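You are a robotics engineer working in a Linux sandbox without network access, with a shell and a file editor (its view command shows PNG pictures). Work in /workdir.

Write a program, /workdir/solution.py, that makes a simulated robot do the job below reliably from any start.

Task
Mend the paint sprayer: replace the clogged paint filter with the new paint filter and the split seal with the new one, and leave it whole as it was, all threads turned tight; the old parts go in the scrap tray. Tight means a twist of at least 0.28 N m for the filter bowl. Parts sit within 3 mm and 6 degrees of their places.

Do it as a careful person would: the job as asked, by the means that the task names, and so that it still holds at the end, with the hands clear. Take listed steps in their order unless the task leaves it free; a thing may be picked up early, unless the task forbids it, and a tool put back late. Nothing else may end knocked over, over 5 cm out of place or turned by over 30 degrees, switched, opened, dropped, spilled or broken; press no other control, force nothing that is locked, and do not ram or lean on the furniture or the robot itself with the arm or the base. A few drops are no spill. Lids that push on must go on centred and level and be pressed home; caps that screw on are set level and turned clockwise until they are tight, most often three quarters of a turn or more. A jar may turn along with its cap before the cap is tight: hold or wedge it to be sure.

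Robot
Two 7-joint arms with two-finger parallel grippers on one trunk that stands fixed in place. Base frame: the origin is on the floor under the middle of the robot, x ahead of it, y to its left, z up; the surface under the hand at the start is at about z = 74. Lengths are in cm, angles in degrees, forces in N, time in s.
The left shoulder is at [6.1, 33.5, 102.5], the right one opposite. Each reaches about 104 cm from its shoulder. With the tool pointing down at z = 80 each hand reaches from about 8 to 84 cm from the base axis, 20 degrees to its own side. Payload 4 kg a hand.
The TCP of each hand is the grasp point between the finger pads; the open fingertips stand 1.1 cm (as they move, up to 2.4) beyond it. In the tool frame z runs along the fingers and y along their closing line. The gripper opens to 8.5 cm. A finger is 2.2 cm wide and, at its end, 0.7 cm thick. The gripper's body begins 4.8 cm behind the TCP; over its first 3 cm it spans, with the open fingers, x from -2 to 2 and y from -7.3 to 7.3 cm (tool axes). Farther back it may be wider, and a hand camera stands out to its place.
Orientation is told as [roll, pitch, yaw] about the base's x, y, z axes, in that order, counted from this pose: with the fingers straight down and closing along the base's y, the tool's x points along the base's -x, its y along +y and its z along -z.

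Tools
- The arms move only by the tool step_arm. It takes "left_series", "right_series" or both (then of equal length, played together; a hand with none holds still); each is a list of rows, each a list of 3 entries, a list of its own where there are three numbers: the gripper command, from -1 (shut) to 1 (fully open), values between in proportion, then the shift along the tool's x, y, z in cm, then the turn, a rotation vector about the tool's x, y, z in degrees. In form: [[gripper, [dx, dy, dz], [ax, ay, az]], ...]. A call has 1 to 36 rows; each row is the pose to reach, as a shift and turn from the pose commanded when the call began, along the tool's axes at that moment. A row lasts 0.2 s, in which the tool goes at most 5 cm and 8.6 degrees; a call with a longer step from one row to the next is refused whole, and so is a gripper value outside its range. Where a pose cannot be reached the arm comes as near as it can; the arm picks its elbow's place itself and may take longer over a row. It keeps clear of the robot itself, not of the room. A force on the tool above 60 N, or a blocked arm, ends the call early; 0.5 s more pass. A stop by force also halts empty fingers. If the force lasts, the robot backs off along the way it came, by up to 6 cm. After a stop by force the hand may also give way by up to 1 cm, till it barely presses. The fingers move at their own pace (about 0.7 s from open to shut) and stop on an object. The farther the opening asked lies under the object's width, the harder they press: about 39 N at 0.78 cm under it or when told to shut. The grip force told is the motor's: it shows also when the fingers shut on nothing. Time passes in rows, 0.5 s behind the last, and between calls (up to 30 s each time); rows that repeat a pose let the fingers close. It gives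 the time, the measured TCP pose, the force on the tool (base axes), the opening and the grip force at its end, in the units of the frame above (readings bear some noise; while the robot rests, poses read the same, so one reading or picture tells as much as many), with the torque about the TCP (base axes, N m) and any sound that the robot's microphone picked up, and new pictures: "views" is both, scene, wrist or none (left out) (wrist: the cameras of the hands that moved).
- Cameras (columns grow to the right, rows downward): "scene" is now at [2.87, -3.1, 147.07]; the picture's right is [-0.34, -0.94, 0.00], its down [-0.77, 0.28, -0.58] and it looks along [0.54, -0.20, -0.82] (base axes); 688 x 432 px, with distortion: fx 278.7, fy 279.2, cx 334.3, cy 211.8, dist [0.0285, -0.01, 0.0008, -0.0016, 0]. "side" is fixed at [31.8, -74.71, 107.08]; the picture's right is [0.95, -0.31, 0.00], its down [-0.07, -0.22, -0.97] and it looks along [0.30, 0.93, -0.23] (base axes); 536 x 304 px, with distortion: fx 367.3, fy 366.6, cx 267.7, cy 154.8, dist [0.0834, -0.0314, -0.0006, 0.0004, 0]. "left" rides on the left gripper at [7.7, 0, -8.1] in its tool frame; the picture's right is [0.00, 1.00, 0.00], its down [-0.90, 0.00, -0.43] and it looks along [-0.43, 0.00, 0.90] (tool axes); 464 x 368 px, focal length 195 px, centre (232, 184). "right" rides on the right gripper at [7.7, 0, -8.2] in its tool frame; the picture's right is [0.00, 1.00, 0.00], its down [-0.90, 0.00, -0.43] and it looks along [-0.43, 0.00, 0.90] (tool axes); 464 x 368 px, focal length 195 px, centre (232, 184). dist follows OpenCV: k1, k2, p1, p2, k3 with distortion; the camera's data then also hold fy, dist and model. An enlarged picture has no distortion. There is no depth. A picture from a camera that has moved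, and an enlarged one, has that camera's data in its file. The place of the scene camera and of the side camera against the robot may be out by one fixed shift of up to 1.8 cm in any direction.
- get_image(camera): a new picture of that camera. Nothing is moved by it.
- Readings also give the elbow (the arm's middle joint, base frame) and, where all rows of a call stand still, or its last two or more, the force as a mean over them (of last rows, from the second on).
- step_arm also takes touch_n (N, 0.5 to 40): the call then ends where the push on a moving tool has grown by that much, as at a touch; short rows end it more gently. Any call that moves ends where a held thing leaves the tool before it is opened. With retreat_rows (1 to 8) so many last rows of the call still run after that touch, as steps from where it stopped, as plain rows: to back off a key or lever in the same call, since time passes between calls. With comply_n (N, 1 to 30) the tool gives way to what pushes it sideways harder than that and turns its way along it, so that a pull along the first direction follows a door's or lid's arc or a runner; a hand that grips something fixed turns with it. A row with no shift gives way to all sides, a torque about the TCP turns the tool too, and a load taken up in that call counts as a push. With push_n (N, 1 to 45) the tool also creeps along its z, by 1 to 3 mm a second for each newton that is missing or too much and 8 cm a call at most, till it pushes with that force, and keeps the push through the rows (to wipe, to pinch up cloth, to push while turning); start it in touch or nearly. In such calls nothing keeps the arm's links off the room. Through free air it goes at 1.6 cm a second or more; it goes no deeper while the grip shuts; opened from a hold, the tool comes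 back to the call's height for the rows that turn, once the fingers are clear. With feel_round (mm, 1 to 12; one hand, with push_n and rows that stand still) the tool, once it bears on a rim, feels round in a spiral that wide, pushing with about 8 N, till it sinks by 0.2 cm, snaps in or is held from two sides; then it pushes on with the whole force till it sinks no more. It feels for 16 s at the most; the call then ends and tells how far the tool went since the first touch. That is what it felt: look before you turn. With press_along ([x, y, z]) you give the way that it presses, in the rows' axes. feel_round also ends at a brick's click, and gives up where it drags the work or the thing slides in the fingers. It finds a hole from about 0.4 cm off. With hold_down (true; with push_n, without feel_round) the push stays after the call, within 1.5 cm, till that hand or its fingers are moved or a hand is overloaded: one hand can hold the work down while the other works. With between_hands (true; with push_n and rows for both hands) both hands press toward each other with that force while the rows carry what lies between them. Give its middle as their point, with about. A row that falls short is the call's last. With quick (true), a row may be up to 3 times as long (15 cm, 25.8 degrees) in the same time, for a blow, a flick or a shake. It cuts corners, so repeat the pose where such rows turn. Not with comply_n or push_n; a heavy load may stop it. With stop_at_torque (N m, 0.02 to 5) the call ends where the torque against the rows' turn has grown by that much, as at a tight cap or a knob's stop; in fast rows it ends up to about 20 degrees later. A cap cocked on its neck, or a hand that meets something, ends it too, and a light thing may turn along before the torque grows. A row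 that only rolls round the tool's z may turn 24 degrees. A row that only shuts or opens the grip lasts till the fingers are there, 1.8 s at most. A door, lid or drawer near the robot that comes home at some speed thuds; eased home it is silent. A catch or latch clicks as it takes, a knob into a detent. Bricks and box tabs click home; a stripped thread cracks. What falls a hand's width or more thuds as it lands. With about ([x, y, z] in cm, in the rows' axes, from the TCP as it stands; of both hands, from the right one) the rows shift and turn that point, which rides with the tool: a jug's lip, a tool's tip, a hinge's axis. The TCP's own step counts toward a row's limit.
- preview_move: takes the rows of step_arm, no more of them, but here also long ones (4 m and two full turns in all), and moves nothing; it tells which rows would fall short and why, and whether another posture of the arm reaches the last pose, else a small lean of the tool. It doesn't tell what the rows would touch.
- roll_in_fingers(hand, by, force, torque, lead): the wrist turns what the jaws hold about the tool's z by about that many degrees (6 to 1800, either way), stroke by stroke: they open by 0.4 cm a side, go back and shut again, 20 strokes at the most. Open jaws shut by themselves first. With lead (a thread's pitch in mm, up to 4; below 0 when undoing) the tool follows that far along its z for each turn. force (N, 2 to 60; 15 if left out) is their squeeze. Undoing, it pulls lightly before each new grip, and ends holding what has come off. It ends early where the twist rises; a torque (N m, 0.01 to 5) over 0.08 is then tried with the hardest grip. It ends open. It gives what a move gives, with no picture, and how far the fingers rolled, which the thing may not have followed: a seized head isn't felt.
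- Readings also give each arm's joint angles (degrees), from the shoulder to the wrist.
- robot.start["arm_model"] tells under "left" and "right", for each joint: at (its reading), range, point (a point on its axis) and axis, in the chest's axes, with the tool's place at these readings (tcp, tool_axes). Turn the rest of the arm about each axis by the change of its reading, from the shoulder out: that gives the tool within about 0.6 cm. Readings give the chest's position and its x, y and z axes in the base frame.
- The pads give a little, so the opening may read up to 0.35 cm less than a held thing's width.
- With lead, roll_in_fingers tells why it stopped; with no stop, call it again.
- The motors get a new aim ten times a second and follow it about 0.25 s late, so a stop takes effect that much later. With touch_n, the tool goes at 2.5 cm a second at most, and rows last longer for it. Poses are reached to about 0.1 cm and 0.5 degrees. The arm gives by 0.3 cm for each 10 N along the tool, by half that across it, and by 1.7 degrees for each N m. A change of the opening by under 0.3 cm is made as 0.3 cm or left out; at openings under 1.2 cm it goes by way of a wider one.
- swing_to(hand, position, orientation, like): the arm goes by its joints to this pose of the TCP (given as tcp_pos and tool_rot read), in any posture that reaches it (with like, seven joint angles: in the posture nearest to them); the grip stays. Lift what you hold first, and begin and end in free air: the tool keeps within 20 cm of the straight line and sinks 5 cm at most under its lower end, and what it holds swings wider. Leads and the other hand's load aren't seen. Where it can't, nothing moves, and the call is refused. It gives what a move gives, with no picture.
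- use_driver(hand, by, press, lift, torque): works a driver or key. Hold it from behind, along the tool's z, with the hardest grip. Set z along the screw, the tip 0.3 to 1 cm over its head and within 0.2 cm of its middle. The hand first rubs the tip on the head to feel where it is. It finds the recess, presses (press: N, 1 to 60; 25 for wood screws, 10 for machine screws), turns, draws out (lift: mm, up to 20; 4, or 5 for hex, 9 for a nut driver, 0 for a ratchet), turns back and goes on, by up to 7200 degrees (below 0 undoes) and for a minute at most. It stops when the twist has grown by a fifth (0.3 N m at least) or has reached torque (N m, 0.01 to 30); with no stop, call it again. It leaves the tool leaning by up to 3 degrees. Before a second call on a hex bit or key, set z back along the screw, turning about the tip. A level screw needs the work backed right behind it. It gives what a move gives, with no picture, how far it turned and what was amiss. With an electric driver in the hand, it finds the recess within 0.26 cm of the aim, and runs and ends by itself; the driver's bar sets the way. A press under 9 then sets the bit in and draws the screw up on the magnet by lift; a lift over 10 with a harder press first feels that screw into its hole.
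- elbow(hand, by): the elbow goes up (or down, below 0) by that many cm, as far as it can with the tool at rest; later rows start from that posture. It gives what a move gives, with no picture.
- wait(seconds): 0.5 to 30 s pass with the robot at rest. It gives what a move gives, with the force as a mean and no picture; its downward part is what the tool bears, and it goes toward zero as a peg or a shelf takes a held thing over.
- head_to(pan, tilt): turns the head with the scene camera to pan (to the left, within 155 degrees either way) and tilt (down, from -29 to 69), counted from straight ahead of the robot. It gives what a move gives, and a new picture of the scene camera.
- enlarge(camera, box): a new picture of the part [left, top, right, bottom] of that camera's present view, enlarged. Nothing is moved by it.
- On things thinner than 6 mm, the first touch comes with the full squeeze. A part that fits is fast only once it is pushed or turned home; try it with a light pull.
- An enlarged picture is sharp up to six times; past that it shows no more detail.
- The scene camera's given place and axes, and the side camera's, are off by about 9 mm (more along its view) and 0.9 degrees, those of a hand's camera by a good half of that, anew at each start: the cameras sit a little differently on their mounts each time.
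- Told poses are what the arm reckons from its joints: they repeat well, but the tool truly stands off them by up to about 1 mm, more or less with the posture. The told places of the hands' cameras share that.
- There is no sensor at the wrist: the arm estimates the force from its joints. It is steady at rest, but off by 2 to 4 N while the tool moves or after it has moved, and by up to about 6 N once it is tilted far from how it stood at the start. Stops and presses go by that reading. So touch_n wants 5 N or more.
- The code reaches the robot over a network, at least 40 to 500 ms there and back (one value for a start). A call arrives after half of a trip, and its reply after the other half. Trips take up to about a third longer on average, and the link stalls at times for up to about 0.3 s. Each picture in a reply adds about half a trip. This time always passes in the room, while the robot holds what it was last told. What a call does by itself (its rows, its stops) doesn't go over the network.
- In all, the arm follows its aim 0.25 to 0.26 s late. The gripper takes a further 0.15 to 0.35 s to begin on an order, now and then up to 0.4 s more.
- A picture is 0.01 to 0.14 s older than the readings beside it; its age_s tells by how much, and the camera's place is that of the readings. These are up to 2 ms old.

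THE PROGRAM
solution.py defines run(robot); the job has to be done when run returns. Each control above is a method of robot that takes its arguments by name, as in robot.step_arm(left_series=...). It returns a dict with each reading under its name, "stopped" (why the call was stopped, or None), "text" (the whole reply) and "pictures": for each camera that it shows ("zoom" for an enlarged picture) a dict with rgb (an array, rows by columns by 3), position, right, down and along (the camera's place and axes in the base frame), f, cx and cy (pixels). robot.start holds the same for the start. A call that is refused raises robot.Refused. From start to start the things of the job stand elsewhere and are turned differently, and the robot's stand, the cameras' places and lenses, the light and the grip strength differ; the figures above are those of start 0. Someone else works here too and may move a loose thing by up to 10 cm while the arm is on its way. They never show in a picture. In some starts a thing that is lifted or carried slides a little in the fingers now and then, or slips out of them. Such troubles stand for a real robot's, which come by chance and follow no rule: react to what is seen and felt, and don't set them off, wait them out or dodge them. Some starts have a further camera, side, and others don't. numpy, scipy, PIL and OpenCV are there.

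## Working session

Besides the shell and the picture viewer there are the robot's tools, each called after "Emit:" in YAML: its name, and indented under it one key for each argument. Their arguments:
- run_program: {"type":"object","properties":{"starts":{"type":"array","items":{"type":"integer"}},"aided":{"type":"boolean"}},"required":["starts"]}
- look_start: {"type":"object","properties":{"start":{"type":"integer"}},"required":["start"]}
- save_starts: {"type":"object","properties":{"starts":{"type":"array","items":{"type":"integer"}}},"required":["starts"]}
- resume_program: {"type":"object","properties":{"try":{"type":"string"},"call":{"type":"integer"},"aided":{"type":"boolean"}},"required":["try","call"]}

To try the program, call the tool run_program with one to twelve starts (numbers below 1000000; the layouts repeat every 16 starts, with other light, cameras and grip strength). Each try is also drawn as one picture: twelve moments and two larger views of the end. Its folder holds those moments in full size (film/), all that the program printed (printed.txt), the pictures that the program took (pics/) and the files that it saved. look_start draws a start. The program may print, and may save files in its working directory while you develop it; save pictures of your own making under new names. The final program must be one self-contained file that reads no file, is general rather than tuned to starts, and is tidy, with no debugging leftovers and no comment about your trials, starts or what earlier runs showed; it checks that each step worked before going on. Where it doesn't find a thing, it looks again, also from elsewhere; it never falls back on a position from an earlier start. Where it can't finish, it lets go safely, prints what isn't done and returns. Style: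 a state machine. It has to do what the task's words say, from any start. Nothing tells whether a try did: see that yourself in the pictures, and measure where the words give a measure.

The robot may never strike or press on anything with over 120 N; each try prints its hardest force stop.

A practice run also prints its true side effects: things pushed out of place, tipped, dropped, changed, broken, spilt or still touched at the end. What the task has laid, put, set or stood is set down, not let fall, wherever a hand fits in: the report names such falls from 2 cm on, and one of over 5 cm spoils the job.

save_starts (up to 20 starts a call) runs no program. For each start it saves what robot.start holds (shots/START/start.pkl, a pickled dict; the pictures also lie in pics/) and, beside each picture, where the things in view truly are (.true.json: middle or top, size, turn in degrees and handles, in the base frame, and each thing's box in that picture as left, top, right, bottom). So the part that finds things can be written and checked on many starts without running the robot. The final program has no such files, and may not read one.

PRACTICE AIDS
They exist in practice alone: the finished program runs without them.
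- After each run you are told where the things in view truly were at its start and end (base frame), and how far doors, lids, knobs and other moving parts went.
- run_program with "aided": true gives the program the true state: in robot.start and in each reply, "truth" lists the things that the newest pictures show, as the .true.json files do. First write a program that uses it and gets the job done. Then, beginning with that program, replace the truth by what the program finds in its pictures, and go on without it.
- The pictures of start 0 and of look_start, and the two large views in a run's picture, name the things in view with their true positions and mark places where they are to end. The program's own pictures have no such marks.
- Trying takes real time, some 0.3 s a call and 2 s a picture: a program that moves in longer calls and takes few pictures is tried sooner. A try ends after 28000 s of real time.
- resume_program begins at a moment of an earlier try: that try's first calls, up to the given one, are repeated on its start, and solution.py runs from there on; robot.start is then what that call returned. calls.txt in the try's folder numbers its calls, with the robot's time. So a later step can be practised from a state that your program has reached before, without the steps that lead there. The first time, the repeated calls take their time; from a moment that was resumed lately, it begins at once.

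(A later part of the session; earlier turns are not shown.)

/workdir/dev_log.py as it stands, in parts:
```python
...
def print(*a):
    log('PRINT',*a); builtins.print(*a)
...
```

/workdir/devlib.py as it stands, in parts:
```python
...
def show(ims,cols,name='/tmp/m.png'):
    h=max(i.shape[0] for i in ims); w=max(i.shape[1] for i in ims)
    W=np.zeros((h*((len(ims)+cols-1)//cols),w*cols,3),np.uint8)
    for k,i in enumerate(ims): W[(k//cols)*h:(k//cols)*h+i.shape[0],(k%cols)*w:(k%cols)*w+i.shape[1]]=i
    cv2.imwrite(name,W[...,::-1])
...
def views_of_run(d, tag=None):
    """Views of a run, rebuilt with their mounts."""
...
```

Emit:
run_program:
  starts: [100,101,102,103,104,105,106,107,108,109,110,111]
  aided: true

```text
start 100: the program ran to its end; ended at 654 s after 199 calls; force stops 0; side effects: none; picture: runs/023_start100/film.png
truly, at the start (base frame, cm): new seal middle [66.5, -7.5, 76.6], turned 180.0 degrees; new paint filter middle [72.0, 1.2, 75.2], turned 1.0 degrees; filter bowl middle [59.0, 5.0, 84.6], turned -90.0 degrees; scrap tray top [52.1, -17.2, 74.4], turned -82.0 degrees; scrap tray middle [52.1, -17.2, 75.5], turned -82.0 degrees
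truly, at the end (base frame, cm): new seal middle [59.0, 5.0, 81.0], turned -164.0 degrees; new paint filter middle [59.0, 5.0, 84.4], turned 154.0 degrees; filter bowl middle [59.0, 5.0, 84.6], turned 158.0 degrees; clogged paint filter middle [50.8, -18.8, 75.6], turned 9.0 degrees; split seal middle [55.0, -16.7, 74.6], turned -90.0 degrees; scrap tray top [52.1, -17.2, 74.4], turned -82.0 degrees; tub of joint compound middle [52.0, -57.0, 93.5], turned -76.0 degrees; countertop sample middle [55.0, 39.5, 74.9], turned 3.0 degrees; brown mailer right front ear middle [49.8, 57.7, 74.1], turned to -0.0 degrees (shut 90.0, open 0.0)
truly, parts that move: brown mailer right front ear turns from 90 (shut) to 0 (open) degrees: -0 at the start, -0 to -0 on the way, -0 at the end; brown mailer right inner wall turns from 90 (shut) to 0 (open) degrees: 0 at the start, 0 to 0 on the way, 0 at the end; brown mailer right wall top turns from 90 (shut) to 0 (open) degrees: 0 at the start, 0 to 0 on the way, 0 at the end; brown mailer right outer wall turns from 90 (shut) to 0 (open) degrees: 0 at the start, 0 to 0 on the way, 0 at the end; brown mailer right back ear turns from 90 (shut) to 0 (open) degrees: 0 at the start, 0 to 0 on the way, 0 at the end

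start 101: the program ran to its end; ended at 656 s after 197 calls; force stops 0; side effects: none; picture: runs/023_start101/film.png
truly, at the start (base frame, cm): new seal middle [66.5, -12.5, 76.6], turned -180.0 degrees; new paint filter middle [51.5, 1.6, 77.6], turned -99.0 degrees; filter bowl middle [59.0, 0.0, 84.6], turned -90.0 degrees; scrap tray top [53.2, -11.6, 74.4], turned -98.0 degrees; scrap tray middle [53.2, -11.6, 75.5], turned -98.0 degrees
truly, at the end (base frame, cm): new seal middle [59.1, 0.0, 81.0], turned 173.0 degrees; new paint filter middle [59.0, 0.0, 84.4], turned -106.0 degrees; filter bowl middle [59.0, 0.0, 84.6], turned -86.0 degrees; clogged paint filter middle [54.8, -10.5, 75.6], turned 81.0 degrees; split seal middle [52.4, -14.8, 74.6], turned -60.0 degrees; scrap tray top [53.2, -11.6, 74.4], turned -98.0 degrees; tub of joint compound middle [52.0, -62.0, 93.5], turned -76.0 degrees; brown mailer right front ear middle [49.7, 52.8, 74.1], turned to -0.0 degrees (shut 90.0, open 0.0); countertop sample middle [55.0, 34.5, 74.9], turned 3.0 degrees
truly, parts that move: brown mailer right front ear turns from 90 (shut) to 0 (open) degrees: -0 at the start, -0 to -0 on the way, -0 at the end; brown mailer right inner wall turns from 90 (shut) to 0 (open) degrees: 0 at the start, 0 to 0 on the way, 0 at the end; brown mailer right wall top turns from 90 (shut) to 0 (open) degrees: 0 at the start, 0 to 0 on the way, 0 at the end; brown mailer right outer wall turns from 90 (shut) to 0 (open) degrees: 0 at the start, 0 to 0 on the way, 0 at the end; brown mailer right back ear turns from 90 (shut) to 0 (open) degrees: 0 at the start, 0 to 0 on the way, 0 at the end

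start 102: the program ran to its end; ended at 651 s after 219 calls; force stops 0; side effects: none; picture: runs/023_start102/film.png
truly, at the start (base frame, cm): new seal middle [66.5, -7.5, 76.6], turned 180.0 degrees; new paint filter middle [80.3, -13.0, 77.6], turned -85.0 degrees; filter bowl middle [59.0, 5.0, 84.6], turned -90.0 degrees; scrap tray top [52.3, -10.0, 74.4], turned -84.0 degrees; scrap tray middle [52.3, -10.0, 75.5], turned -84.0 degrees; tub of joint compound middle [52.0, -57.0, 93.5], turned -76.0 degrees
truly, at the end (base frame, cm): new seal middle [59.0, 5.0, 81.0], turned -166.0 degrees; new paint filter middle [59.0, 4.9, 84.4], turned -55.0 degrees; filter bowl middle [59.0, 5.0, 84.6], turned 145.0 degrees; clogged paint filter middle [51.4, -11.7, 75.6], turned -174.0 degrees; split seal middle [55.2, -9.8, 74.6], turned -90.0 degrees; scrap tray top [52.3, -10.0, 74.4], turned -84.0 degrees; tub of joint compound middle [52.0, -57.0, 93.5], turned -76.0 degrees; countertop sample middle [55.0, 39.5, 74.9], turned 3.0 degrees; brown mailer right front ear middle [49.8, 57.7, 74.1], turned to -0.0 degrees (shut 90.0, open 0.0)
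truly, parts that move: brown mailer right front ear turns from 90 (shut) to 0 (open) degrees: -0 at the start, -0 to -0 on the way, -0 at the end; brown mailer right inner wall turns from 90 (shut) to 0 (open) degrees: 0 at the start, 0 to 0 on the way, 0 at the end; brown mailer right wall top turns from 90 (shut) to 0 (open) degrees: 0 at the start, 0 to 0 on the way, 0 at the end; brown mailer right outer wall turns from 90 (shut) to 0 (open) degrees: 0 at the start, 0 to 0 on the way, 0 at the end; brown mailer right back ear turns from 90 (shut) to 0 (open) degrees: 0 at the start, 0 to 0 on the way, 0 at the end

start 103: the program ran to its end; ended at 335 s after 108 calls; force stops 0; side effects: sprayer old seal was dropped, not set down; picture: runs/023_start103/film.png
truly, at the start (base frame, cm): new seal middle [66.5, 12.5, 76.6], turned 180.0 degrees; new paint filter middle [56.6, 32.3, 78.4], turned -32.0 degrees; filter bowl middle [59.0, 25.0, 84.6], turned -90.0 degrees; scrap tray top [53.7, 9.0, 74.4], turned -122.0 degrees; countertop sample middle [55.0, 59.5, 74.9], turned 3.0 degrees; scrap tray middle [53.7, 9.0, 75.5], turned -122.0 degrees; tub of joint compound middle [52.0, -37.0, 93.5], turned -76.0 degrees
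truly, at the end (base frame, cm): new seal middle [66.5, 12.5, 76.6], turned 180.0 degrees; new paint filter middle [56.6, 32.3, 78.4], turned -32.0 degrees; filter bowl middle [73.4, 25.1, 79.4], turned -58.0 degrees; clogged paint filter middle [53.6, 4.7, 75.6], turned 65.0 degrees; split seal middle [56.8, 13.0, 76.5], turned 173.0 degrees; scrap tray top [53.7, 9.0, 74.4], turned -122.0 degrees; scrap tray middle [53.7, 9.0, 75.5], turned -122.0 degrees; tub of joint compound middle [52.0, -37.0, 93.5], turned -76.0 degrees; cup of water middle [51.0, -57.0, 93.5], turned -86.0 degrees; compound mixer paddle middle [75.7, -42.0, 126.9], turned to -0.0 degrees (shut 0.0, open 360.0)
truly, parts that move: compound mixer paddle turns from 0 (shut) to 360 (open) degrees: -0 at the start, -0 to -0 on the way, -0 at the end
scrap_seal: the left hand was stopped: stopped in row 27 (left hand): the held thing left the tool; the commanded pose is now the measured one

start 104: the program ran to its end; ended at 328 s after 105 calls; force stops 0; side effects: sprayer bowl on the floor; sprayer old seal is still touched; picture: runs/023_start104/film.png
truly, at the start (base frame, cm): new seal middle [66.5, -7.5, 76.6], turned -180.0 degrees; new paint filter middle [75.9, -10.2, 78.8], turned -151.0 degrees; filter bowl middle [59.0, 5.0, 84.6], turned -90.0 degrees; scrap tray top [53.9, -11.3, 74.4], turned -109.0 degrees; scrap tray middle [53.9, -11.3, 75.5], turned -109.0 degrees
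truly, at the end (base frame, cm): new seal middle [66.5, -7.5, 76.6], turned -180.0 degrees; new paint filter middle [75.9, -10.2, 78.8], turned -151.0 degrees; filter bowl middle [25.6, -34.7, 2.6], turned 162.0 degrees; clogged paint filter middle [54.9, -13.2, 75.6], turned 72.0 degrees; split seal middle [59.1, 5.1, 81.2], turned -89.0 degrees; scrap tray top [53.9, -11.3, 74.4], turned -109.0 degrees; scrap tray middle [53.9, -11.3, 75.5], turned -109.0 degrees; tub of joint compound middle [52.0, -57.0, 93.5], turned -76.0 degrees; countertop sample middle [55.0, 39.5, 74.9], turned 3.0 degrees; door sample middle [70.0, 39.5, 74.9], turned -4.0 degrees; leaflet middle [96.4, -6.0, 87.3], turned -102.0 degrees
truly, parts that move: brown mailer right front ear turns from 90 (shut) to 0 (open) degrees: -0 at the start, -0 to -0 on the way, -0 at the end; brown mailer right inner wall turns from 90 (shut) to 0 (open) degrees: 0 at the start, 0 to 0 on the way, 0 at the end; brown mailer right wall top turns from 90 (shut) to 0 (open) degrees: 0 at the start, 0 to 0 on the way, 0 at the end
scrap_seal: the old seal is not in the fingers

start 105: the program ran to its end; ended at 650 s after 211 calls; force stops 0; side effects: none; picture: runs/023_start105/film.png
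truly, at the start (base frame, cm): new seal middle [66.5, -7.5, 76.6], turned 180.0 degrees; new paint filter middle [77.9, -10.7, 77.6], turned 134.0 degrees; filter bowl middle [59.0, 5.0, 84.6], turned -90.0 degrees; scrap tray top [50.5, -16.2, 74.4], turned -90.0 degrees; tub of joint compound middle [52.0, -57.0, 93.5], turned -76.0 degrees
truly, at the end (base frame, cm): new seal middle [59.0, 5.0, 81.0], turned 165.0 degrees; new paint filter middle [59.0, 4.9, 84.4], turned 146.0 degrees; filter bowl middle [59.0, 5.0, 84.6], turned 162.0 degrees; clogged paint filter middle [48.8, -17.8, 75.6], turned 0.0 degrees; split seal middle [53.4, -16.2, 74.6], turned -128.0 degrees; scrap tray top [50.5, -16.2, 74.4], turned -90.0 degrees; tub of joint compound middle [52.0, -57.0, 93.5], turned -76.0 degrees; countertop sample middle [55.0, 39.5, 74.9], turned 3.0 degrees; brown mailer right front ear middle [49.8, 57.7, 74.1], turned to -0.0 degrees (shut 90.0, open 0.0); cup of water middle [51.0, -77.0, 93.5], turned -86.0 degrees
truly, parts that move: brown mailer right front ear turns from 90 (shut) to 0 (open) degrees: -0 at the start, -0 to -0 on the way, -0 at the end; brown mailer right inner wall turns from 90 (shut) to 0 (open) degrees: 0 at the start, 0 to 0 on the way, 0 at the end; brown mailer right wall top turns from 90 (shut) to 0 (open) degrees: 0 at the start, 0 to 0 on the way, 0 at the end; brown mailer right outer wall turns from 90 (shut) to 0 (open) degrees: 0 at the start, 0 to 0 on the way, 0 at the end; brown mailer right back ear turns from 90 (shut) to 0 (open) degrees: 0 at the start, 0 to 0 on the way, 0 at the end

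start 106: the program ran to its end; ended at 630 s after 196 calls; force stops 0; side effects: none; picture: runs/023_start106/film.png
truly, at the start (base frame, cm): new seal middle [66.5, -7.5, 76.6], turned 180.0 degrees; new paint filter middle [75.4, 2.0, 77.6], turned 89.0 degrees; filter bowl middle [59.0, 5.0, 84.6], turned -90.0 degrees; scrap tray top [51.6, -17.0, 74.4], turned -93.0 degrees; scrap tray middle [51.6, -17.0, 75.5], turned -93.0 degrees; tub of joint compound middle [52.0, -57.0, 93.5], turned -76.0 degrees
truly, at the end (base frame, cm): new seal middle [59.0, 4.9, 81.0], turned -157.0 degrees; new paint filter middle [59.0, 4.9, 84.4], turned 94.0 degrees; filter bowl middle [59.0, 5.0, 84.6], turned 144.0 degrees; clogged paint filter middle [49.9, -18.7, 75.6], turned -4.0 degrees; split seal middle [54.3, -17.2, 74.6], turned -110.0 degrees; scrap tray top [51.6, -17.0, 74.4], turned -93.0 degrees; tub of joint compound middle [52.0, -57.0, 93.5], turned -76.0 degrees; countertop sample middle [55.0, 39.5, 74.9], turned 3.0 degrees; brown mailer right front ear middle [49.8, 57.7, 74.1], turned to -0.0 degrees (shut 90.0, open 0.0); cup of water middle [51.0, -77.0, 93.5], turned -86.0 degrees
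truly, parts that move: brown mailer right front ear turns from 90 (shut) to 0 (open) degrees: -0 at the start, -0 to -0 on the way, -0 at the end; brown mailer right inner wall turns from 90 (shut) to 0 (open) degrees: 0 at the start, 0 to 0 on the way, 0 at the end; brown mailer right wall top turns from 90 (shut) to 0 (open) degrees: 0 at the start, 0 to 0 on the way, 0 at the end; brown mailer right outer wall turns from 90 (shut) to 0 (open) degrees: 0 at the start, 0 to 0 on the way, 0 at the end; brown mailer right back ear turns from 90 (shut) to 0 (open) degrees: 0 at the start, 0 to 0 on the way, 0 at the end

start 107: the program ran to its end; ended at 374 s after 101 calls; force stops 0; side effects: sprayer old seal is still touched; picture: runs/023_start107/film.png
truly, at the start (base frame, cm): new seal middle [66.5, -2.5, 76.6], turned 180.0 degrees; new paint filter middle [70.9, 2.5, 77.6], turned -135.0 degrees; filter bowl middle [59.0, 10.0, 84.6], turned -90.0 degrees; scrap tray top [54.3, -2.3, 74.4], turned -112.0 degrees; tub of joint compound middle [52.0, -52.0, 93.5], turned -76.0 degrees
truly, at the end (base frame, cm): new seal middle [66.5, -2.5, 76.6], turned 180.0 degrees; new paint filter middle [70.9, 2.5, 77.6], turned -135.0 degrees; filter bowl middle [48.7, 25.0, 79.4], turned -131.0 degrees; clogged paint filter middle [56.3, -2.0, 75.6], turned 67.0 degrees; split seal middle [56.0, 1.9, 89.1], turned -26.0 degrees; scrap tray top [54.3, -2.3, 74.4], turned -112.0 degrees; scrap tray middle [54.3, -2.3, 75.5], turned -112.0 degrees; tub of joint compound middle [52.0, -52.0, 93.5], turned -76.0 degrees; leaflet middle [90.2, 8.8, 87.3], turned -83.0 degrees; cup of water middle [51.0, -72.0, 93.5], turned -86.0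 degrees
truly, parts that move: brown mailer right inner wall turns from 90 (shut) to 0 (open) degrees: 0 at the start, 0 to 0 on the way, 0 at the end; brown mailer right wall top turns from 90 (shut) to 0 (open) degrees: 0 at the start, 0 to 0 on the way, 0 at the end; brown mailer right front ear turns from 90 (shut) to 0 (open) degrees: -0 at the start, -0 to -0 on the way, -0 at the end; brown mailer right outer wall turns from 90 (shut) to 0 (open) degrees: 0 at the start, 0 to 0 on the way, 0 at the end; brown mailer right back ear turns from 90 (shut) to 0 (open) degrees: 0 at the start, 0 to 0 on the way, 0 at the end
scrap_seal: the left hand was stopped: the way is out of reach

start 108: the program ran to its end; ended at 446 s after 178 calls; force stops 0; side effects: sprayer bowl on the floor; picture: runs/023_start108/film.png
truly, at the start (base frame, cm): new seal middle [66.5, -12.5, 76.6], turned 180.0 degrees; new paint filter middle [66.0, 4.1, 77.6], turned -125.0 degrees; filter bowl middle [59.0, 0.0, 84.6], turned -90.0 degrees; scrap tray top [52.1, -20.4, 74.4], turned -78.0 degrees; scrap tray middle [52.1, -20.4, 75.5], turned -78.0 degrees
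truly, at the end (base frame, cm): new seal middle [59.1, 0.1, 81.0], turned -150.0 degrees; new paint filter middle [59.0, 0.0, 84.4], turned -131.0 degrees; filter bowl middle [62.1, -1.0, 2.6], turned -60.0 degrees; clogged paint filter middle [53.3, -21.7, 75.6], turned -168.0 degrees; split seal middle [48.9, -21.1, 74.6], turned -150.0 degrees; scrap tray top [52.1, -20.4, 74.4], turned -78.0 degrees; scrap tray middle [52.1, -20.4, 75.5], turned -78.0 degrees; brown mailer right front ear middle [49.8, 52.7, 74.1], turned to -0.0 degrees (shut 90.0, open 0.0); countertop sample middle [55.0, 34.5, 74.9], turned 3.0 degrees
truly, parts that move: brown mailer right front ear turns from 90 (shut) to 0 (open) degrees: -0 at the start, -0 to -0 on the way, -0 at the end; brown mailer right inner wall turns from 90 (shut) to 0 (open) degrees: 0 at the start, 0 to 0 on the way, 0 at the end
put_on_bowl: the bowl is not where it was

start 109: the program ran to its end; ended at 675 s after 206 calls; force stops 0; side effects: none; picture: runs/023_start109/film.png
truly, at the start (base frame, cm): new seal middle [71.5, -2.5, 76.6], turned -180.0 degrees; new paint filter middle [71.7, -11.1, 77.6], turned 119.0 degrees; filter bowl middle [64.0, 10.0, 84.6], turned -90.0 degrees; scrap tray top [58.0, -11.3, 74.4], turned -110.0 degrees; tub of joint compound middle [57.0, -52.0, 93.5], turned -76.0 degrees; scrap tray middle [58.0, -11.3, 75.5], turned -110.0 degrees
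truly, at the end (base frame, cm): new seal middle [64.0, 10.0, 81.0], turned 164.0 degrees; new paint filter middle [64.0, 10.0, 84.4], turned 137.0 degrees; filter bowl middle [64.0, 10.0, 84.6], turned 143.0 degrees; clogged paint filter middle [55.8, -12.3, 75.6], turned -19.0 degrees; split seal middle [60.7, -12.4, 74.6], turned -136.0 degrees; scrap tray top [58.0, -11.3, 74.4], turned -110.0 degrees; tub of joint compound middle [57.0, -52.0, 93.5], turned -76.0 degrees; cup of water middle [56.0, -72.0, 93.5], turned -86.0 degrees
truly, parts that move: brown mailer right inner wall turns from 90 (shut) to 0 (open) degrees: 0 at the start, 0 to 0 on the way, 0 at the end; brown mailer right wall top turns from 90 (shut) to 0 (open) degrees: 0 at the start, 0 to 0 on the way, 0 at the end; brown mailer right front ear turns from 90 (shut) to 0 (open) degrees: -0 at the start, -0 to -0 on the way, -0 at the end; brown mailer right outer wall turns from 90 (shut) to 0 (open) degrees: 0 at the start, 0 to 0 on the way, 0 at the end; brown mailer right back ear turns from 90 (shut) to 0 (open) degrees: 0 at the start, 0 to 0 on the way, 0 at the end

start 110: the program ran to its end; ended at 327 s after 105 calls; force stops 0; side effects: none; picture: runs/023_start110/film.png
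truly, at the start (base frame, cm): new seal middle [66.5, -7.5, 76.6], turned 180.0 degrees; new paint filter middle [67.7, -15.0, 77.6], turned -88.0 degrees; filter bowl middle [59.0, 5.0, 84.6], turned -90.0 degrees; scrap tray top [54.4, -8.5, 74.4], turned -105.0 degrees; tub of joint compound middle [52.0, -57.0, 93.5], turned -76.0 degrees; scrap tray middle [54.4, -8.5, 75.5], turned -105.0 degrees; countertop sample middle [55.0, 39.5, 74.9], turned 3.0 degrees
truly, at the end (base frame, cm): new seal middle [66.5, -7.5, 76.6], turned 180.0 degrees; new paint filter middle [67.7, -15.0, 77.6], turned -88.0 degrees; filter bowl middle [48.1, 19.9, 79.4], turned 161.0 degrees; clogged paint filter middle [56.3, -7.7, 75.6], turned 75.0 degrees; split seal middle [52.4, 0.5, 75.9], turned -27.0 degrees; scrap tray top [54.4, -8.5, 74.4], turned -105.0 degrees; scrap tray middle [54.4, -8.5, 75.5], turned -105.0 degrees; tub of joint compound middle [52.0, -57.0, 93.5], turned -76.0 degrees; countertop sample middle [55.0, 39.5, 74.9], turned 3.0 degrees; leaflet middle [96.6, 1.0, 87.3], turned -101.0 degrees; door sample middle [70.0, 39.5, 74.9], turned -4.0 degrees
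truly, parts that move: brown mailer right front ear turns from 90 (shut) to 0 (open) degrees: -0 at the start, -0 to -0 on the way, -0 at the end; brown mailer right inner wall turns from 90 (shut) to 0 (open) degrees: 0 at the start, 0 to 0 on the way, 0 at the end; brown mailer right wall top turns from 90 (shut) to 0 (open) degrees: 0 at the start, 0 to 0 on the way, 0 at the end; brown mailer right outer wall turns from 90 (shut) to 0 (open) degrees: 0 at the start, 0 to 0 on the way, 0 at the end; brown mailer right back ear turns from 90 (shut) to 0 (open) degrees: 0 at the start, 0 to 0 on the way, 0 at the end
scrap_seal: the old seal does not come free

start 111: the program ran to its end; ended at 291 s after 88 calls; force stops 0; side effects: none; picture: runs/023_start111/film.png
truly, at the start (base frame, cm): new seal middle [66.5, -7.5, 76.6], turned -180.0 degrees; new paint filter middle [72.9, -15.9, 77.6], turned 67.0 degrees; filter bowl middle [59.0, 5.0, 84.6], turned -90.0 degrees; scrap tray top [54.8, -17.9, 74.4], turned -101.0 degrees; scrap tray middle [54.8, -17.9, 75.5], turned -101.0 degrees; tub of joint compound middle [52.0, -57.0, 93.5], turned -76.0 degrees
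truly, at the end (base frame, cm): new seal middle [66.5, -7.5, 76.6], turned -180.0 degrees; new paint filter middle [72.9, -15.9, 77.6], turned 67.0 degrees; filter bowl middle [48.4, 22.9, 79.4], turned 147.0 degrees; clogged paint filter middle [59.5, -10.4, 75.2], turned -96.0 degrees; split seal middle [59.0, 5.0, 81.0], turned -90.0 degrees; scrap tray top [54.8, -18.0, 74.4], turned -101.0 degrees; scrap tray middle [54.8, -18.0, 75.5], turned -101.0 degrees; tub of joint compound middle [52.0, -57.0, 93.5], turned -76.0 degrees; leaflet middle [98.8, -7.1, 87.3], turned -90.0 degrees
truly, parts that move: brown mailer right front ear turns from 90 (shut) to 0 (open) degrees: -0 at the start, -0 to -0 on the way, -0 at the end; brown mailer right inner wall turns from 90 (shut) to 0 (open) degrees: 0 at the start, 0 to 0 on the way, 0 at the end; brown mailer right wall top turns from 90 (shut) to 0 (open) degrees: 0 at the start, 0 to 0 on the way, 0 at the end; brown mailer right outer wall turns from 90 (shut) to 0 (open) degrees: 0 at the start, 0 to 0 on the way, 0 at the end; brown mailer right back ear turns from 90 (shut) to 0 (open) degrees: 0 at the start, 0 to 0 on the way, 0 at the end
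scrap_filter: the left hand was stopped: stopped in row 16 (left hand): the held thing left the tool; the commanded pose is now the measured one
```

```bash
cd /workdir; for s in 103 104 107 108 110 111; do echo "=== $s"; sed -n '/take_off_bowl/,$p' runs/023_start$s/log.txt | grep -v "fingers rolled" | cut -c1-250; done
```

```text
=== 103
[ 43   79.7   5.8] STATE take_off_bowl
[ 45   83.2   6.3] GRIP bowl left slant 0 at [59.09 24.93 89.43] lean [0. 0.] hd 60 posture [ 16.9  62.1 102.4] risk 0.0 part [59.09 24.93 84.6 ] truth ([59.0, 25.0, 84.6], 0)
[ 48   87.8   6.4] bowl share 0.71 [58.96 24.87 90.09]
[ 61  242.6   6.6] sight bowl [0.09 0.03 4.96] [ 0.  0. -1.] 0.7402597402597403 None
[ 62  245.9   6.7] HOVER bowl [73.5  25.34 79.4 ] [0. 0. 1.] lean [ 0. -0.] hd -90 posture [   4.4   77.8 -101.1] risk 0.0 open 4.93
[ 68  256.5   6.7] LOWER gap 0.09 F [ 1.  -0.3 -2.3] open 4.93
[ 70  260.0   6.7] STATE scrap_filter
[ 70  260.0   7.2] GRIP old filter left slant 45 at [58.35 23.66 88.18] lean [ 39. -23.] hd -120 posture [  22.6   68.7 -134.4] risk 0.0 part [59.09 24.93 84.4 ] truth ([59.0, 25.0, 84.4], 0)
[ 73  265.6   7.3] old filter [59.15 24.87 88.  ] 0.7367062781866889
[ 85  291.6   7.4] HOVER old filter [55.63  9.03 75.58] [-0.84  0.54  0.  ] lean [-24. -38.] hd -32 posture [43.4 46.7 14.6] risk 12.3 open 2.31
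[ 92  302.4   7.5] LOWER gap -0.05 F [0.2 2.  0.1] open 2.31
[ 95  306.1   7.5] STATE scrap_seal
[ 95  306.1   9.0] GRIP old seal left slant 0 at [59.09 24.93 83.19] lean [0. 0.] hd 45 posture [ 18.6  53.5 116.1] risk 1.3 part [59.09 24.93 81.04] truth ([59.0, 25.0, 81.0], 0)
[ 98  315.2   9.1] old seal [58.98 24.88 74.  ] 0.7916666666666666
[108  334.9   9.4] step_arm {'views': 'none'} -> ['heard: thud', 'stopped in row 27 (left hand): the held thing left the tool; the commanded pose is now the measured one']
[108  334.9   9.4] PRINT scrap_seal: the left hand was stopped: stopped in row 27 (left hand): the held thing left the tool; the commanded pose is now the measured one
=== 104
[ 44   76.6   5.9] STATE take_off_bowl
[ 46   79.6   6.7] GRIP bowl left slant 0 at [58.93  5.08 89.43] lean [0. 0.] hd 120 posture [10.8 70.1 25.2] risk 0.0 part [58.93  5.08 84.6 ] truth ([59.0, 5.0, 84.6], 0)
[ 49   84.3   6.8] bowl share 0.76 [58.97  5.03 90.  ]
[ 58  243.4   7.0] sight bowl [0.06 0.06 5.02] [ 0. -0. -1.] 0.7468354430379747 None
[ 60  251.8   7.2] HOVER bowl [34.95 -8.91 79.4 ] [0. 0. 1.] lean [ 0. -0.] hd 165 posture [ 20.7  52.3 -51. ] risk 0.1 open 4.92
[ 66  262.7   7.2] LOWER gap -0.94 F [-1.8 -1.3 -1.5] open 4.92
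[ 67  264.3   7.2] step_arm {'views': 'none'} -> ['heard: thud']
[ 68  266.1   7.2] STATE scrap_filter
[ 68  266.1   7.8] GRIP old filter left slant -45 at [58.19  6.36 88.18] lean [-39. -23.] hd -60 posture [ 30.8  22.7 -51.1] risk 0.0 part [58.93  5.08 84.4 ] truth ([59.0, 5.0, 84.4], 0)
[ 71  274.1   7.9] old filter [58.93  5.14 88.  ] 0.7669860913130473
[ 82  294.4   8.0] HOVER old filter [ 54.87 -13.06  75.58] [-0.95  0.32  0.  ] lean [-15. -43.] hd 161 posture [  27.9   38.1 -144.1] risk 12.8 open 2.32
[ 89  304.4   8.1] LOWER gap 0.15 F [-2.7  0.5  1.3] open 2.32
[ 92  307.8   8.1] STATE scrap_seal
[ 92  307.8  10.1] GRIP old seal left slant 0 at [58.93  5.08 83.19] lean [0. 0.] hd 150 posture [12.3 62.  -5.6] risk 1.3 part [58.93  5.08 81.04] truth ([59.0, 5.0, 81.0], 0)
[ 95  315.2  10.2] old seal [58.96  5.02 74.  ] 0.5902777777777778
[105  327.8  10.2] PRINT scrap_seal: the old seal is not in the fingers
=== 107
[ 44  102.2   5.1] STATE take_off_bowl
[ 46  106.0   5.6] GRIP bowl left slant 0 at [59.1  10.02 89.43] lean [0. 0.] hd 60 posture [12.8 67.3 88.9] risk 0.0 part [59.1  10.02 84.6 ] truth ([59.0, 10.0, 84.6], 0)
[ 49  111.9   5.7] bowl share 0.64 [59.03  9.99 90.08]
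[ 58  268.8   5.9] sight bowl [-0.03  0.05  5.25] [-0.  0. -1.] 0.8333333333333334 None
[ 59  275.0   6.0] HOVER bowl [48.31 24.83 79.4 ] [0. 0. 1.] lean [-0.  0.] hd -165 posture [ 28.4  44.3 -39.7] risk 0.0 open 4.93
[ 65  287.3   6.0] LOWER gap 0.03 F [ 0.6 -0.5 -3.5] open 4.93
[ 67  291.5   6.0] STATE scrap_filter
[ 67  291.5   6.6] GRIP old filter left slant 45 at [57.82  9.28 88.18] lean [ 22. -39.] hd -150 posture [  24.8   58.1 -128.8] risk 0.0 part [59.1  10.02 84.4 ] truth ([59.0, 10.0, 84.4], 0)
[ 70  297.8   6.6] old filter [59.1  10.02 88.  ] 0.7848035311707546
[ 81  326.1   6.8] HOVER old filter [56.37 -1.81 75.58] [-0.92  0.38  0.  ] lean [-17. -42.] hd -22 posture [36.4 41.4 19.3] risk 12.5 open 2.31
[ 88  339.5   6.8] LOWER gap -0.07 F [ 0.  -1.1  2.3] open 2.31
[ 91  343.8   6.8] STATE scrap_seal
[ 91  343.8   9.0] GRIP old seal left slant 0 at [59.1  10.02 83.19] lean [0. 0.] hd 120 posture [14.3 59.1 28. ] risk 1.3 part [59.1  10.02 81.04] truth ([59.0, 10.0, 81.0], 0)
[ 94  356.4   9.1] old seal [59.03 10.01 74.  ] 0.7569444444444444
[101  373.4   9.3] step_arm {'views': 'none'} -> ['left hand out of reach, approached as far as the arm can: row 13 (row 13: joint 7 at its end (1 is at the shoulder); short by 0.7 cm and 5.0 degrees)']
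[101  373.4   9.3] PRINT scrap_seal: the left hand was stopped: the way is out of reach
=== 108
[ 46   84.0   5.7] STATE take_off_bowl
[ 48   86.8   6.3] GRIP bowl right slant 0 at [58.97  0.05 89.43] lean [0. 0.] hd -105 posture [  8.1  74.6 -37.3] risk 0.0 part [58.97  0.05 84.6 ] truth ([59.0, 0.0, 84.6], 0)
[ 51   91.0   6.3] bowl share 0.71 [59.04  0.13 90.08]
[ 67  266.2   6.6] sight bowl [0.08 0.04 4.97] [ 0. -0. -1.] 0.6976744186046512 [58.76 -0.06 81.04]
[ 68  272.2   6.7] HOVER bowl [ 34.96 -12.76  79.4 ] [0. 0. 1.] lean [0. 0.] hd -90 posture [ 35.5  37.2 -38.5] risk 0.0 open 4.97
[ 74  283.3   6.7] LOWER gap -1.01 F [1.4 0.3 0.2] open 4.97
[ 75  284.9   6.7] step_arm {'views': 'none'} -> ['heard: thud, thud']
[ 76  286.7   6.7] STATE scrap_filter
[ 76  286.7   7.3] GRIP old filter right slant 45 at [58.97 -1.43 88.18] lean [45. -0.] hd -90 posture [  18.7   49.  -111.2] risk 0.0 part [58.97  0.05 84.4 ] truth ([59.0, 0.0, 84.4], 0)
[ 79  292.1   7.4] old filter [59.09  0.11 88.  ] 0.7657746184721271
[ 88  308.9   7.5] HOVER old filter [ 53.58 -21.68  75.58] [-0.21  0.98  0.  ] lean [-44. -10.] hd -78 posture [ 17.2  75.6 -30.3] risk 11.6 open 2.37
[ 95  319.1   7.6] LOWER gap -0.08 F [-2.5 -0.9  4.4] open 2.37
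[ 98  322.5   7.6] STATE scrap_seal
[ 98  322.5   9.7] GRIP old seal right slant 0 at [58.97  0.05 83.19] lean [0. 0.] hd -105 posture [  9.5  66.5 -36.6] risk 1.3 part [58.97  0.05 81.04] truth ([59.0, 0.0, 81.0], 0)
[101  330.1   9.8] old seal [59.04  0.07 74.  ] 0.6111111111111112
[107  343.4  10.1] HOVER old seal [ 49.04 -21.03  74.64] [0. 0. 1.] lean [0. 0.] hd -165 posture [28.1 34.7 17.1] risk 2.1 open 4.0
[114  353.4  10.1] LOWER gap 0.0 F [-0.4 -0.8  1.7] open 4.0
[117  357.2  10.1] STATE fit_seal
[117  357.2  11.6] GRIP new seal right slant 0 at [ 66.55 -12.46  78.44] lean [0. 0.] hd 150 posture [ 8.8 63.6 55.2] risk 1.2 part [ 66.55 -12.46  76.64] truth ([66.5, -12.5, 76.6], 0)
[132  380.7  11.7] HOVER new seal [58.97  0.05 81.04] [0. 0. 1.] lean [0. 0.] hd 180 posture [ 9.6 66.1 38.5] risk 2.0 open 4.11
[134  381.9  11.9] sight [-0.01  0.04  1.89] [ 0. -0. -1.] neck [59.1   0.09 74.  ] 0.79
[141  393.4  12.0] LOWER gap -0.01 F [-0.6 -1.5  2.2] open 4.11
[141  393.4  12.0] fit gap -0.01 foot [59.1   0.09 74.  ] nudge 0 0
[144  396.8  12.0] seal set (array([0.21, 0.12, 0.03]), 1.1719147863994703)
[144  396.8  12.0] STATE fit_filter
[144  396.8  12.2] GRIP new filter right slant 12 at [66.14  3.85 81.42] lean [12. -2.] hd -99 posture [  5.7  64.3 -52.1] risk 0.0 part [66.17  4.09 77.9 ] truth ([66.0, 4.1, 77.6], 0)
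[147  402.9  12.3] new filter [66.06  4.18 77.66] [-0.  0.  1.] 0.9175257731958762
[160  421.3  12.4] HOVER new filter [58.97  0.05 84.4 ] [0. 0. 1.] lean [12. -3.] hd -105 posture [ 13.2  55.6 -44.6] risk 0.0 open 2.37
[162  422.6  12.6] share 0.9072164948453608
[162  422.6  12.6] sight [-0.59  0.05  3.56] [ 0.19  0.   -0.98] neck [59.06  0.1  74.  ] 0.76
[172  437.2  12.7] LOWER gap -0.06 F [ 1.4 -1.8  6.4] open 2.37
[172  437.2  12.7] fit gap -0.06 foot [59.06  0.1  74.  ] nudge 0 0
[175  440.9  12.8] filter set [ 0.05  0.08 -0.01] 0.557987418931495 0.7346938775510204
[175  440.9  12.8] STATE put_on_bowl
[175  440.9  12.9] GRIP bowl right slant 0 at [ 35.04 -12.72  83.22] lean [-0.  0.] hd -99 posture [ 35.5  35.8 -29.3] risk 0.0 part [ 35.01 -12.74  78.39] truth ([62.1, -1.0, 2.6], 91)
[178  446.3  12.9] bowl share 0.11 [ 35.74 -13.31  83.81]
[178  446.3  12.9] PRINT put_on_bowl: the bowl is not where it was
=== 110
[ 44   79.5   5.5] STATE take_off_bowl
[ 46   82.8   6.2] GRIP bowl left slant 0 at [58.94  5.15 89.43] lean [0. 0.] hd 120 posture [10.9 70.  25.2] risk 0.0 part [58.94  5.15 84.6 ] truth ([59.0, 5.0, 84.6], 0)
[ 49   87.5   6.3] bowl share 0.74 [58.95  5.08 90.02]
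[ 59  240.3   6.5] sight bowl [0.18 0.11 4.84] [ 0. -0. -1.] 0.5285714285714286 None
[ 60  246.9   6.6] HOVER bowl [48.16 19.96 79.4 ] [0. 0. 1.] lean [ 0. -0.] hd -165 posture [ 27.7  44.4 -45.9] risk 0.0 open 4.86
[ 66  256.3   6.6] LOWER gap 0.47 F [ 0.6  0.1 -3. ] open 4.86
[ 68  259.9   6.6] STATE scrap_filter
[ 68  259.9   7.4] GRIP old filter left slant 45 at [57.66  4.41 88.18] lean [ 22. -39.] hd -150 posture [  21.3   61.7 -125.8] risk 0.0 part [58.94  5.15 84.4 ] truth ([59.0, 5.0, 84.4], 0)
[ 71  265.6   7.4] old filter [58.88  5.15 88.  ] 0.7980463559641973
[ 84  290.8   7.6] HOVER old filter [55.98 -7.53 75.58] [-0.96  0.27  0.  ] lean [-12. -43.] hd -15 posture [30.9 40.3 29.6] risk 12.5 open 2.32
[ 91  301.5   7.6] LOWER gap -0.04 F [-1.5 -1.4 -1. ] open 2.32
[ 94  304.9   7.6] STATE scrap_seal
[ 94  304.9  10.0] GRIP old seal left slant 0 at [58.94  5.15 83.19] lean [0. 0.] hd 120 posture [12.4 61.8 24.4] risk 1.3 part [58.94  5.15 81.04] truth ([59.0, 5.0, 81.0], 0)
[ 97  315.5  10.1] old seal [58.94  5.15 74.  ] 0.7152777777777778
[105  326.9  10.1] step_arm {'views': 'none', 'touch_n': 15.0} -> ['stopped in row 6 (left hand): the held thing left the tool; the commanded pose is now the measured one']
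[105  326.9  10.1] PRINT scrap_seal: the old seal does not come free
=== 111
[ 44   77.8   5.9] STATE take_off_bowl
[ 46   80.5   6.7] GRIP bowl left slant 0 at [58.96  4.89 89.43] lean [0. 0.] hd 30 posture [ 11.   69.9 115. ] risk 0.0 part [58.96  4.89 84.6 ] truth ([59.0, 5.0, 84.6], 0)
[ 50   90.9   6.8] bowl share 0.81 [59.01  5.05 90.02]
[ 65  248.3   7.1] sight bowl [-0.23  0.04  5.1 ] [-0. -0. -1.] 0.810126582278481 None
[ 67  256.6   7.3] HOVER bowl [48.17 23.3  79.4 ] [0. 0. 1.] lean [ 0. -0.] hd 90 posture [28.4 44.1 62.9] risk 0.4 open 4.88
[ 73  266.5   7.3] LOWER gap 0.05 F [ 0.   0.7 -2.3] open 4.88
[ 75  269.9   7.3] STATE scrap_filter
[ 75  269.9   7.9] GRIP old filter left slant 45 at [58.96  6.37 88.18] lean [-45.   0.] hd 90 posture [ 20.   51.1 115.2] risk 0.0 part [58.96  4.89 84.4 ] truth ([59.0, 5.0, 84.4], 0)
[ 78  274.9   7.9] old filter [58.9   5.07 88.  ] 0.7982911994433948
[ 88  291.3   8.1] step_arm {'views': 'none'} -> ['heard: thud', 'stopped in row 16 (left hand): the held thing left the tool; the commanded pose is now the measured one']
[ 88  291.3   8.1] PRINT scrap_filter: the left hand was stopped: stopped in row 16 (left hand): the held thing left the tool; the commanded pose is now the measured one
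```

```bash
cd /workdir; ls runs/023_start110 runs/023_start110/film; tail -5 runs/023_start110/calls.txt; cat > t11.py <<'E'
from devlib import *
ims=[]
for s in (104,108,103,107,110,111):
    v=[v for v in views_of_run(f'runs/023_start{s}') if 'free_places' in v.r['tag']][0]
    ims.append(v.rgb)
show(ims,3)
E
python t11.py
```

```text
runs/023_start110:
calls.txt
film
film.png
log.txt
pics
printed.txt
snap_2_survey.pkl
snap_31_chart.pkl
snap_44_take_off_bowl.pkl
snap_68_scrap_filter.pkl
snap_6_calibrate.pkl
snap_94_scrap_seal.pkl
solution.py
views.jsonl

runs/023_start110/film:
00_0s.png
01_8s.png
02_21s.png
03_38s.png
04_49s.png
05_62s.png
06_75s.png
07_89s.png
08_232s.png
09_274s.png
10_309s.png
11_327s.png
101 319.8 s step_arm
102 322.4 s step_arm
103 323.5 s step_arm
104 325.1 s step_arm
105 326.9 s step_arm
```

View /tmp/m.png

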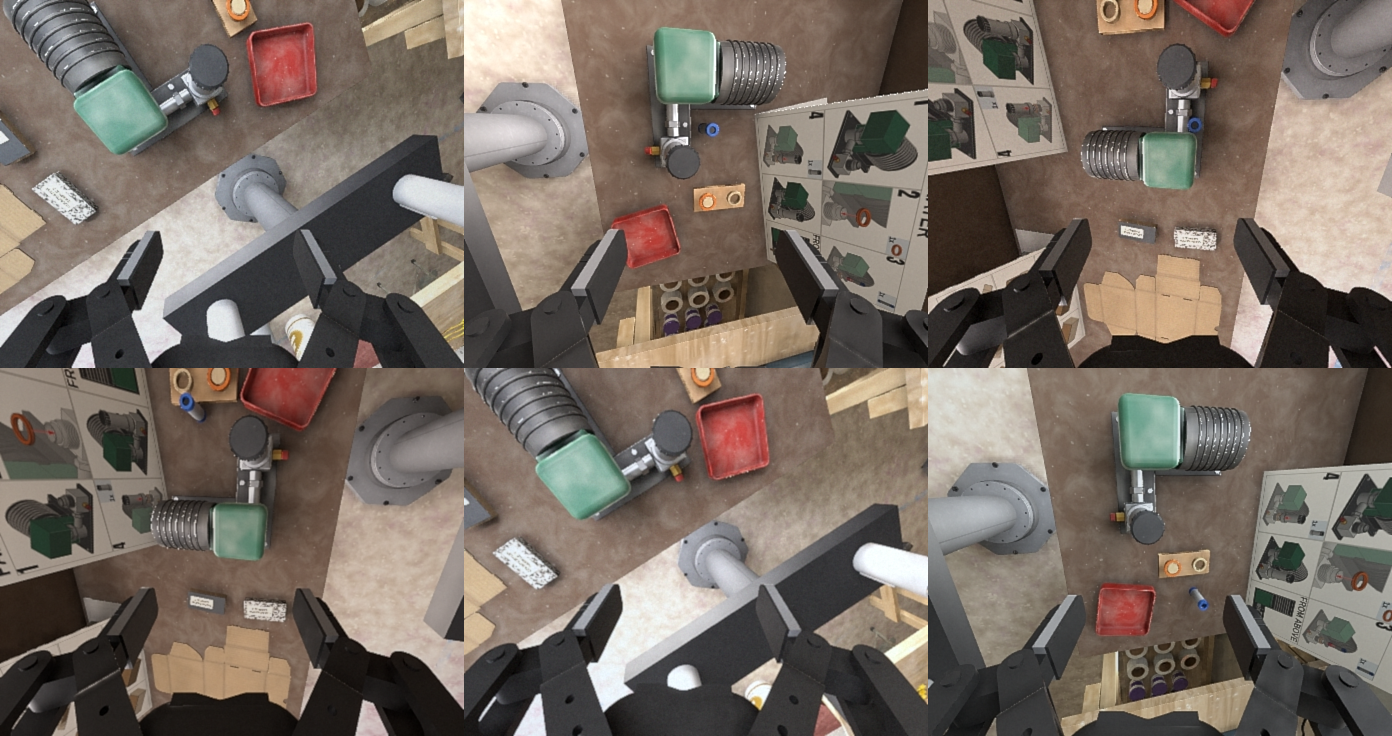

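View /workdir/runs/023_start110/film.png

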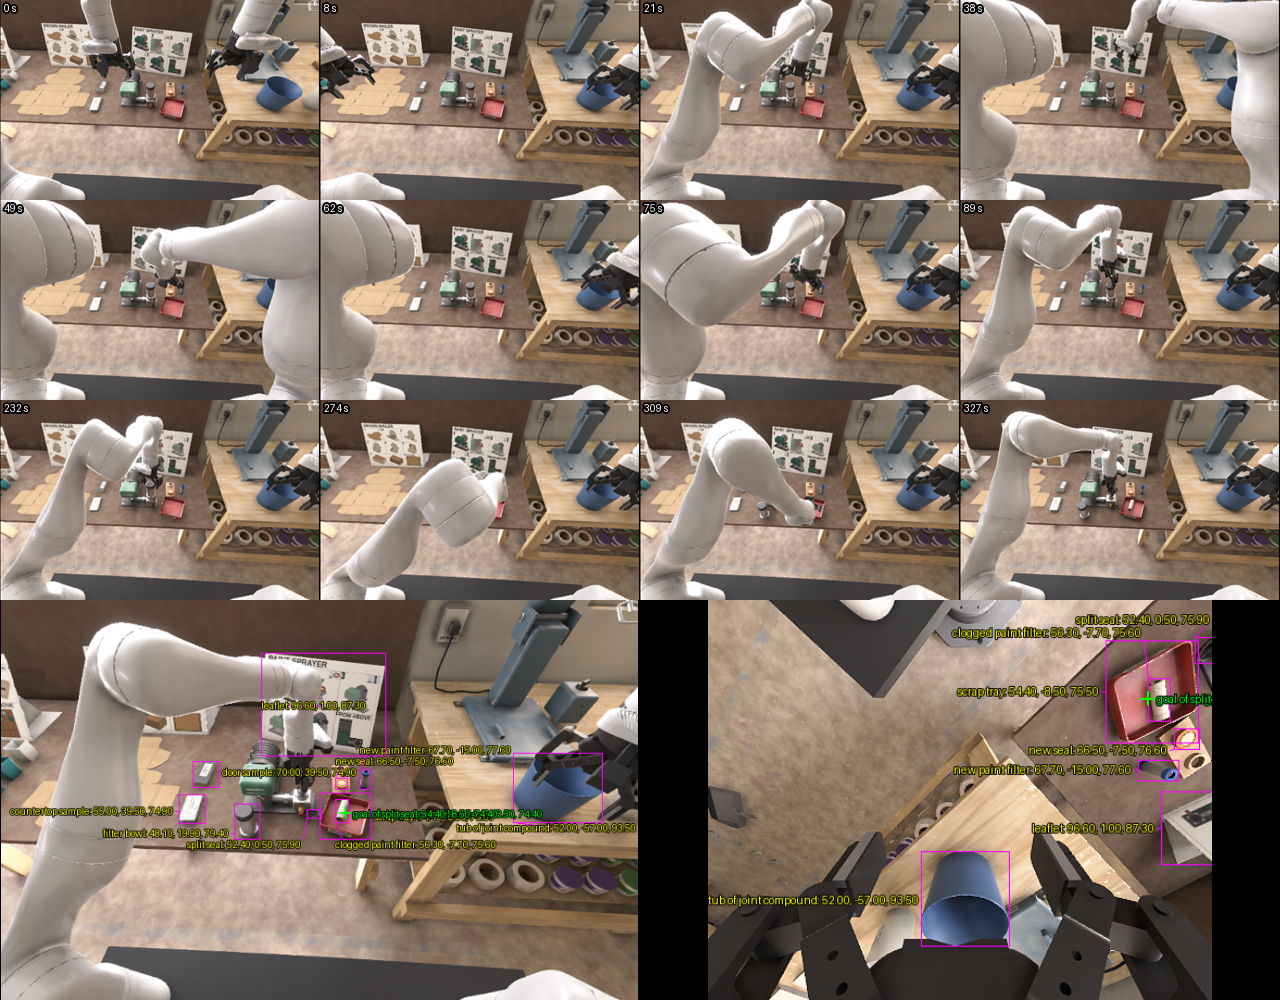

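```bash
cd /workdir; tail -8 runs/023_start104/calls.txt; tail -12 runs/023_start103/calls.txt; cat > solution.py <<'E'
import numpy as np
from scipy.spatial.transform import Rotation
def run(robot):
    s=robot.start
    def show(o): print([l for l in o['text'].split('\n') if l.startswith(('left_tcp','left_con','left_open','left_grasp','stop','heard'))],[(t['name'],t['centre'],t['tilt']) for t in o.get('truth') or [] if t['name'] in('split seal',)])
    show(s)
    g=(s['left_opening']/8.5*2-1)
    def z():
        o=robot.enlarge(camera='left',box=[152,150,312,277]); show(o)
    z()
    g=(4.12-0.9)/8.5*2-1
    o=robot.step_arm(left_series=[[g,[0,0,0],[0,0,0]]]*3,views='none'); show(o); z()
    for k in range(4):
        o=robot.step_arm(left_series=[[g,[0,0,-0.2],[0,0,0]],[g,[0,0,-0.4],[0,0,0]]],views='none'); show(o); z()
E
```

```text
98 318.3 s step_arm
99 319.3 s step_arm
100 321.9 s step_arm
101 322.9 s step_arm
102 323.9 s step_arm
103 324.8 s step_arm
104 325.8 s step_arm
105 327.8 s step_arm
97 315.2 s step_arm
98 315.4 s enlarge
99 316.6 s step_arm
100 317.6 s step_arm
101 318.8 s step_arm
102 321.5 s step_arm
103 322.5 s step_arm
104 323.6 s step_arm
105 325.4 s step_arm
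106 327.3 s step_arm
107 328.5 s step_arm
108 334.9 s step_arm
```

Emit:
resume_program:
  try: "023_start110"
  call: 103
  aided: true

```text
start 110: the program ran to its end; ended at 330 s after 11 calls; force stops 0; side effects: none; picture: runs/024_start110/film.png
truly, at the start (base frame, cm): new seal middle [66.5, -7.5, 76.6], turned 180.0 degrees; new paint filter middle [67.7, -15.0, 77.6], turned -88.0 degrees; filter bowl middle [59.0, 5.0, 84.6], turned -90.0 degrees; scrap tray top [54.4, -8.5, 74.4], turned -105.0 degrees; tub of joint compound middle [52.0, -57.0, 93.5], turned -76.0 degrees; scrap tray middle [54.4, -8.5, 75.5], turned -105.0 degrees; countertop sample middle [55.0, 39.5, 74.9], turned 3.0 degrees
truly, at the end (base frame, cm): new seal middle [66.5, -7.5, 76.6], turned 180.0 degrees; new paint filter middle [67.7, -15.0, 77.6], turned -88.0 degrees; filter bowl middle [48.1, 19.9, 79.4], turned 161.0 degrees; clogged paint filter middle [56.3, -7.7, 75.6], turned 75.0 degrees; split seal middle [58.9, 4.9, 81.0], turned -93.0 degrees; scrap tray top [54.4, -8.5, 74.4], turned -105.0 degrees; scrap tray middle [54.4, -8.5, 75.5], turned -105.0 degrees; tub of joint compound middle [52.0, -57.0, 93.5], turned -76.0 degrees; countertop sample middle [55.0, 39.5, 74.9], turned 3.0 degrees; leaflet middle [96.6, 1.0, 87.3], turned -101.0 degrees; door sample middle [70.0, 39.5, 74.9], turned -4.0 degrees
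truly, parts that move: brown mailer right front ear turns from 90 (shut) to 0 (open) degrees: -0 at the start, -0 to -0 on the way, -0 at the end; brown mailer right inner wall turns from 90 (shut) to 0 (open) degrees: 0 at the start, 0 to 0 on the way, 0 at the end; brown mailer right wall top turns from 90 (shut) to 0 (open) degrees: 0 at the start, 0 to 0 on the way, 0 at the end; brown mailer right outer wall turns from 90 (shut) to 0 (open) degrees: 0 at the start, 0 to 0 on the way, 0 at the end; brown mailer right back ear turns from 90 (shut) to 0 (open) degrees: 0 at the start, 0 to 0 on the way, 0 at the end
['left_tcp_pos: [58.91, 5.19, 83.2]', 'left_contact_force: [-0.3, -0.3, -0.7]', 'left_opening: 5.66', 'left_grasp_force: 0.1'] []
[] [('split seal', [59.0, 5.0, 81.0], 0)]
['left_tcp_pos: [58.99, 5.17, 83.52]', 'left_contact_force: [-0.2, 0.4, 5.2]', 'left_opening: 3.19', 'left_grasp_force: 0.1'] [('split seal', [58.9, 4.9, 81.0], 0)]
[] [('split seal', [58.9, 4.9, 81.0], 0)]
['left_tcp_pos: [58.9, 5.19, 83.58]', 'left_contact_force: [0.3, 0.2, -0.8]', 'left_opening: 3.19', 'left_grasp_force: 0.3'] [('split seal', [58.9, 4.9, 81.0], 0)]
[] [('split seal', [58.9, 4.9, 81.0], 0)]
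['left_tcp_pos: [58.96, 5.17, 84.05]', 'left_contact_force: [1.1, 1.2, -1.1]', 'left_opening: 3.19', 'left_grasp_force: 0.0'] [('split seal', [58.9, 4.9, 81.0], 0)]
[] [('split seal', [58.9, 4.9, 81.0], 0)]
['left_tcp_pos: [58.96, 5.18, 84.43]', 'left_contact_force: [-0.4, 0.1, -1.7]', 'left_opening: 3.19', 'left_grasp_force: 0.1'] [('split seal', [58.9, 4.9, 81.0], 0)]
[] [('split seal', [58.9, 4.9, 81.0], 0)]
['left_tcp_pos: [58.91, 5.21, 84.79]', 'left_contact_force: [-0.8, 0.7, -1.7]', 'left_opening: 3.19', 'left_grasp_force: 0.1'] [('split seal', [58.9, 4.9, 81.0], 0)]
[] [('split seal', [58.9, 4.9, 81.0], 0)]
```

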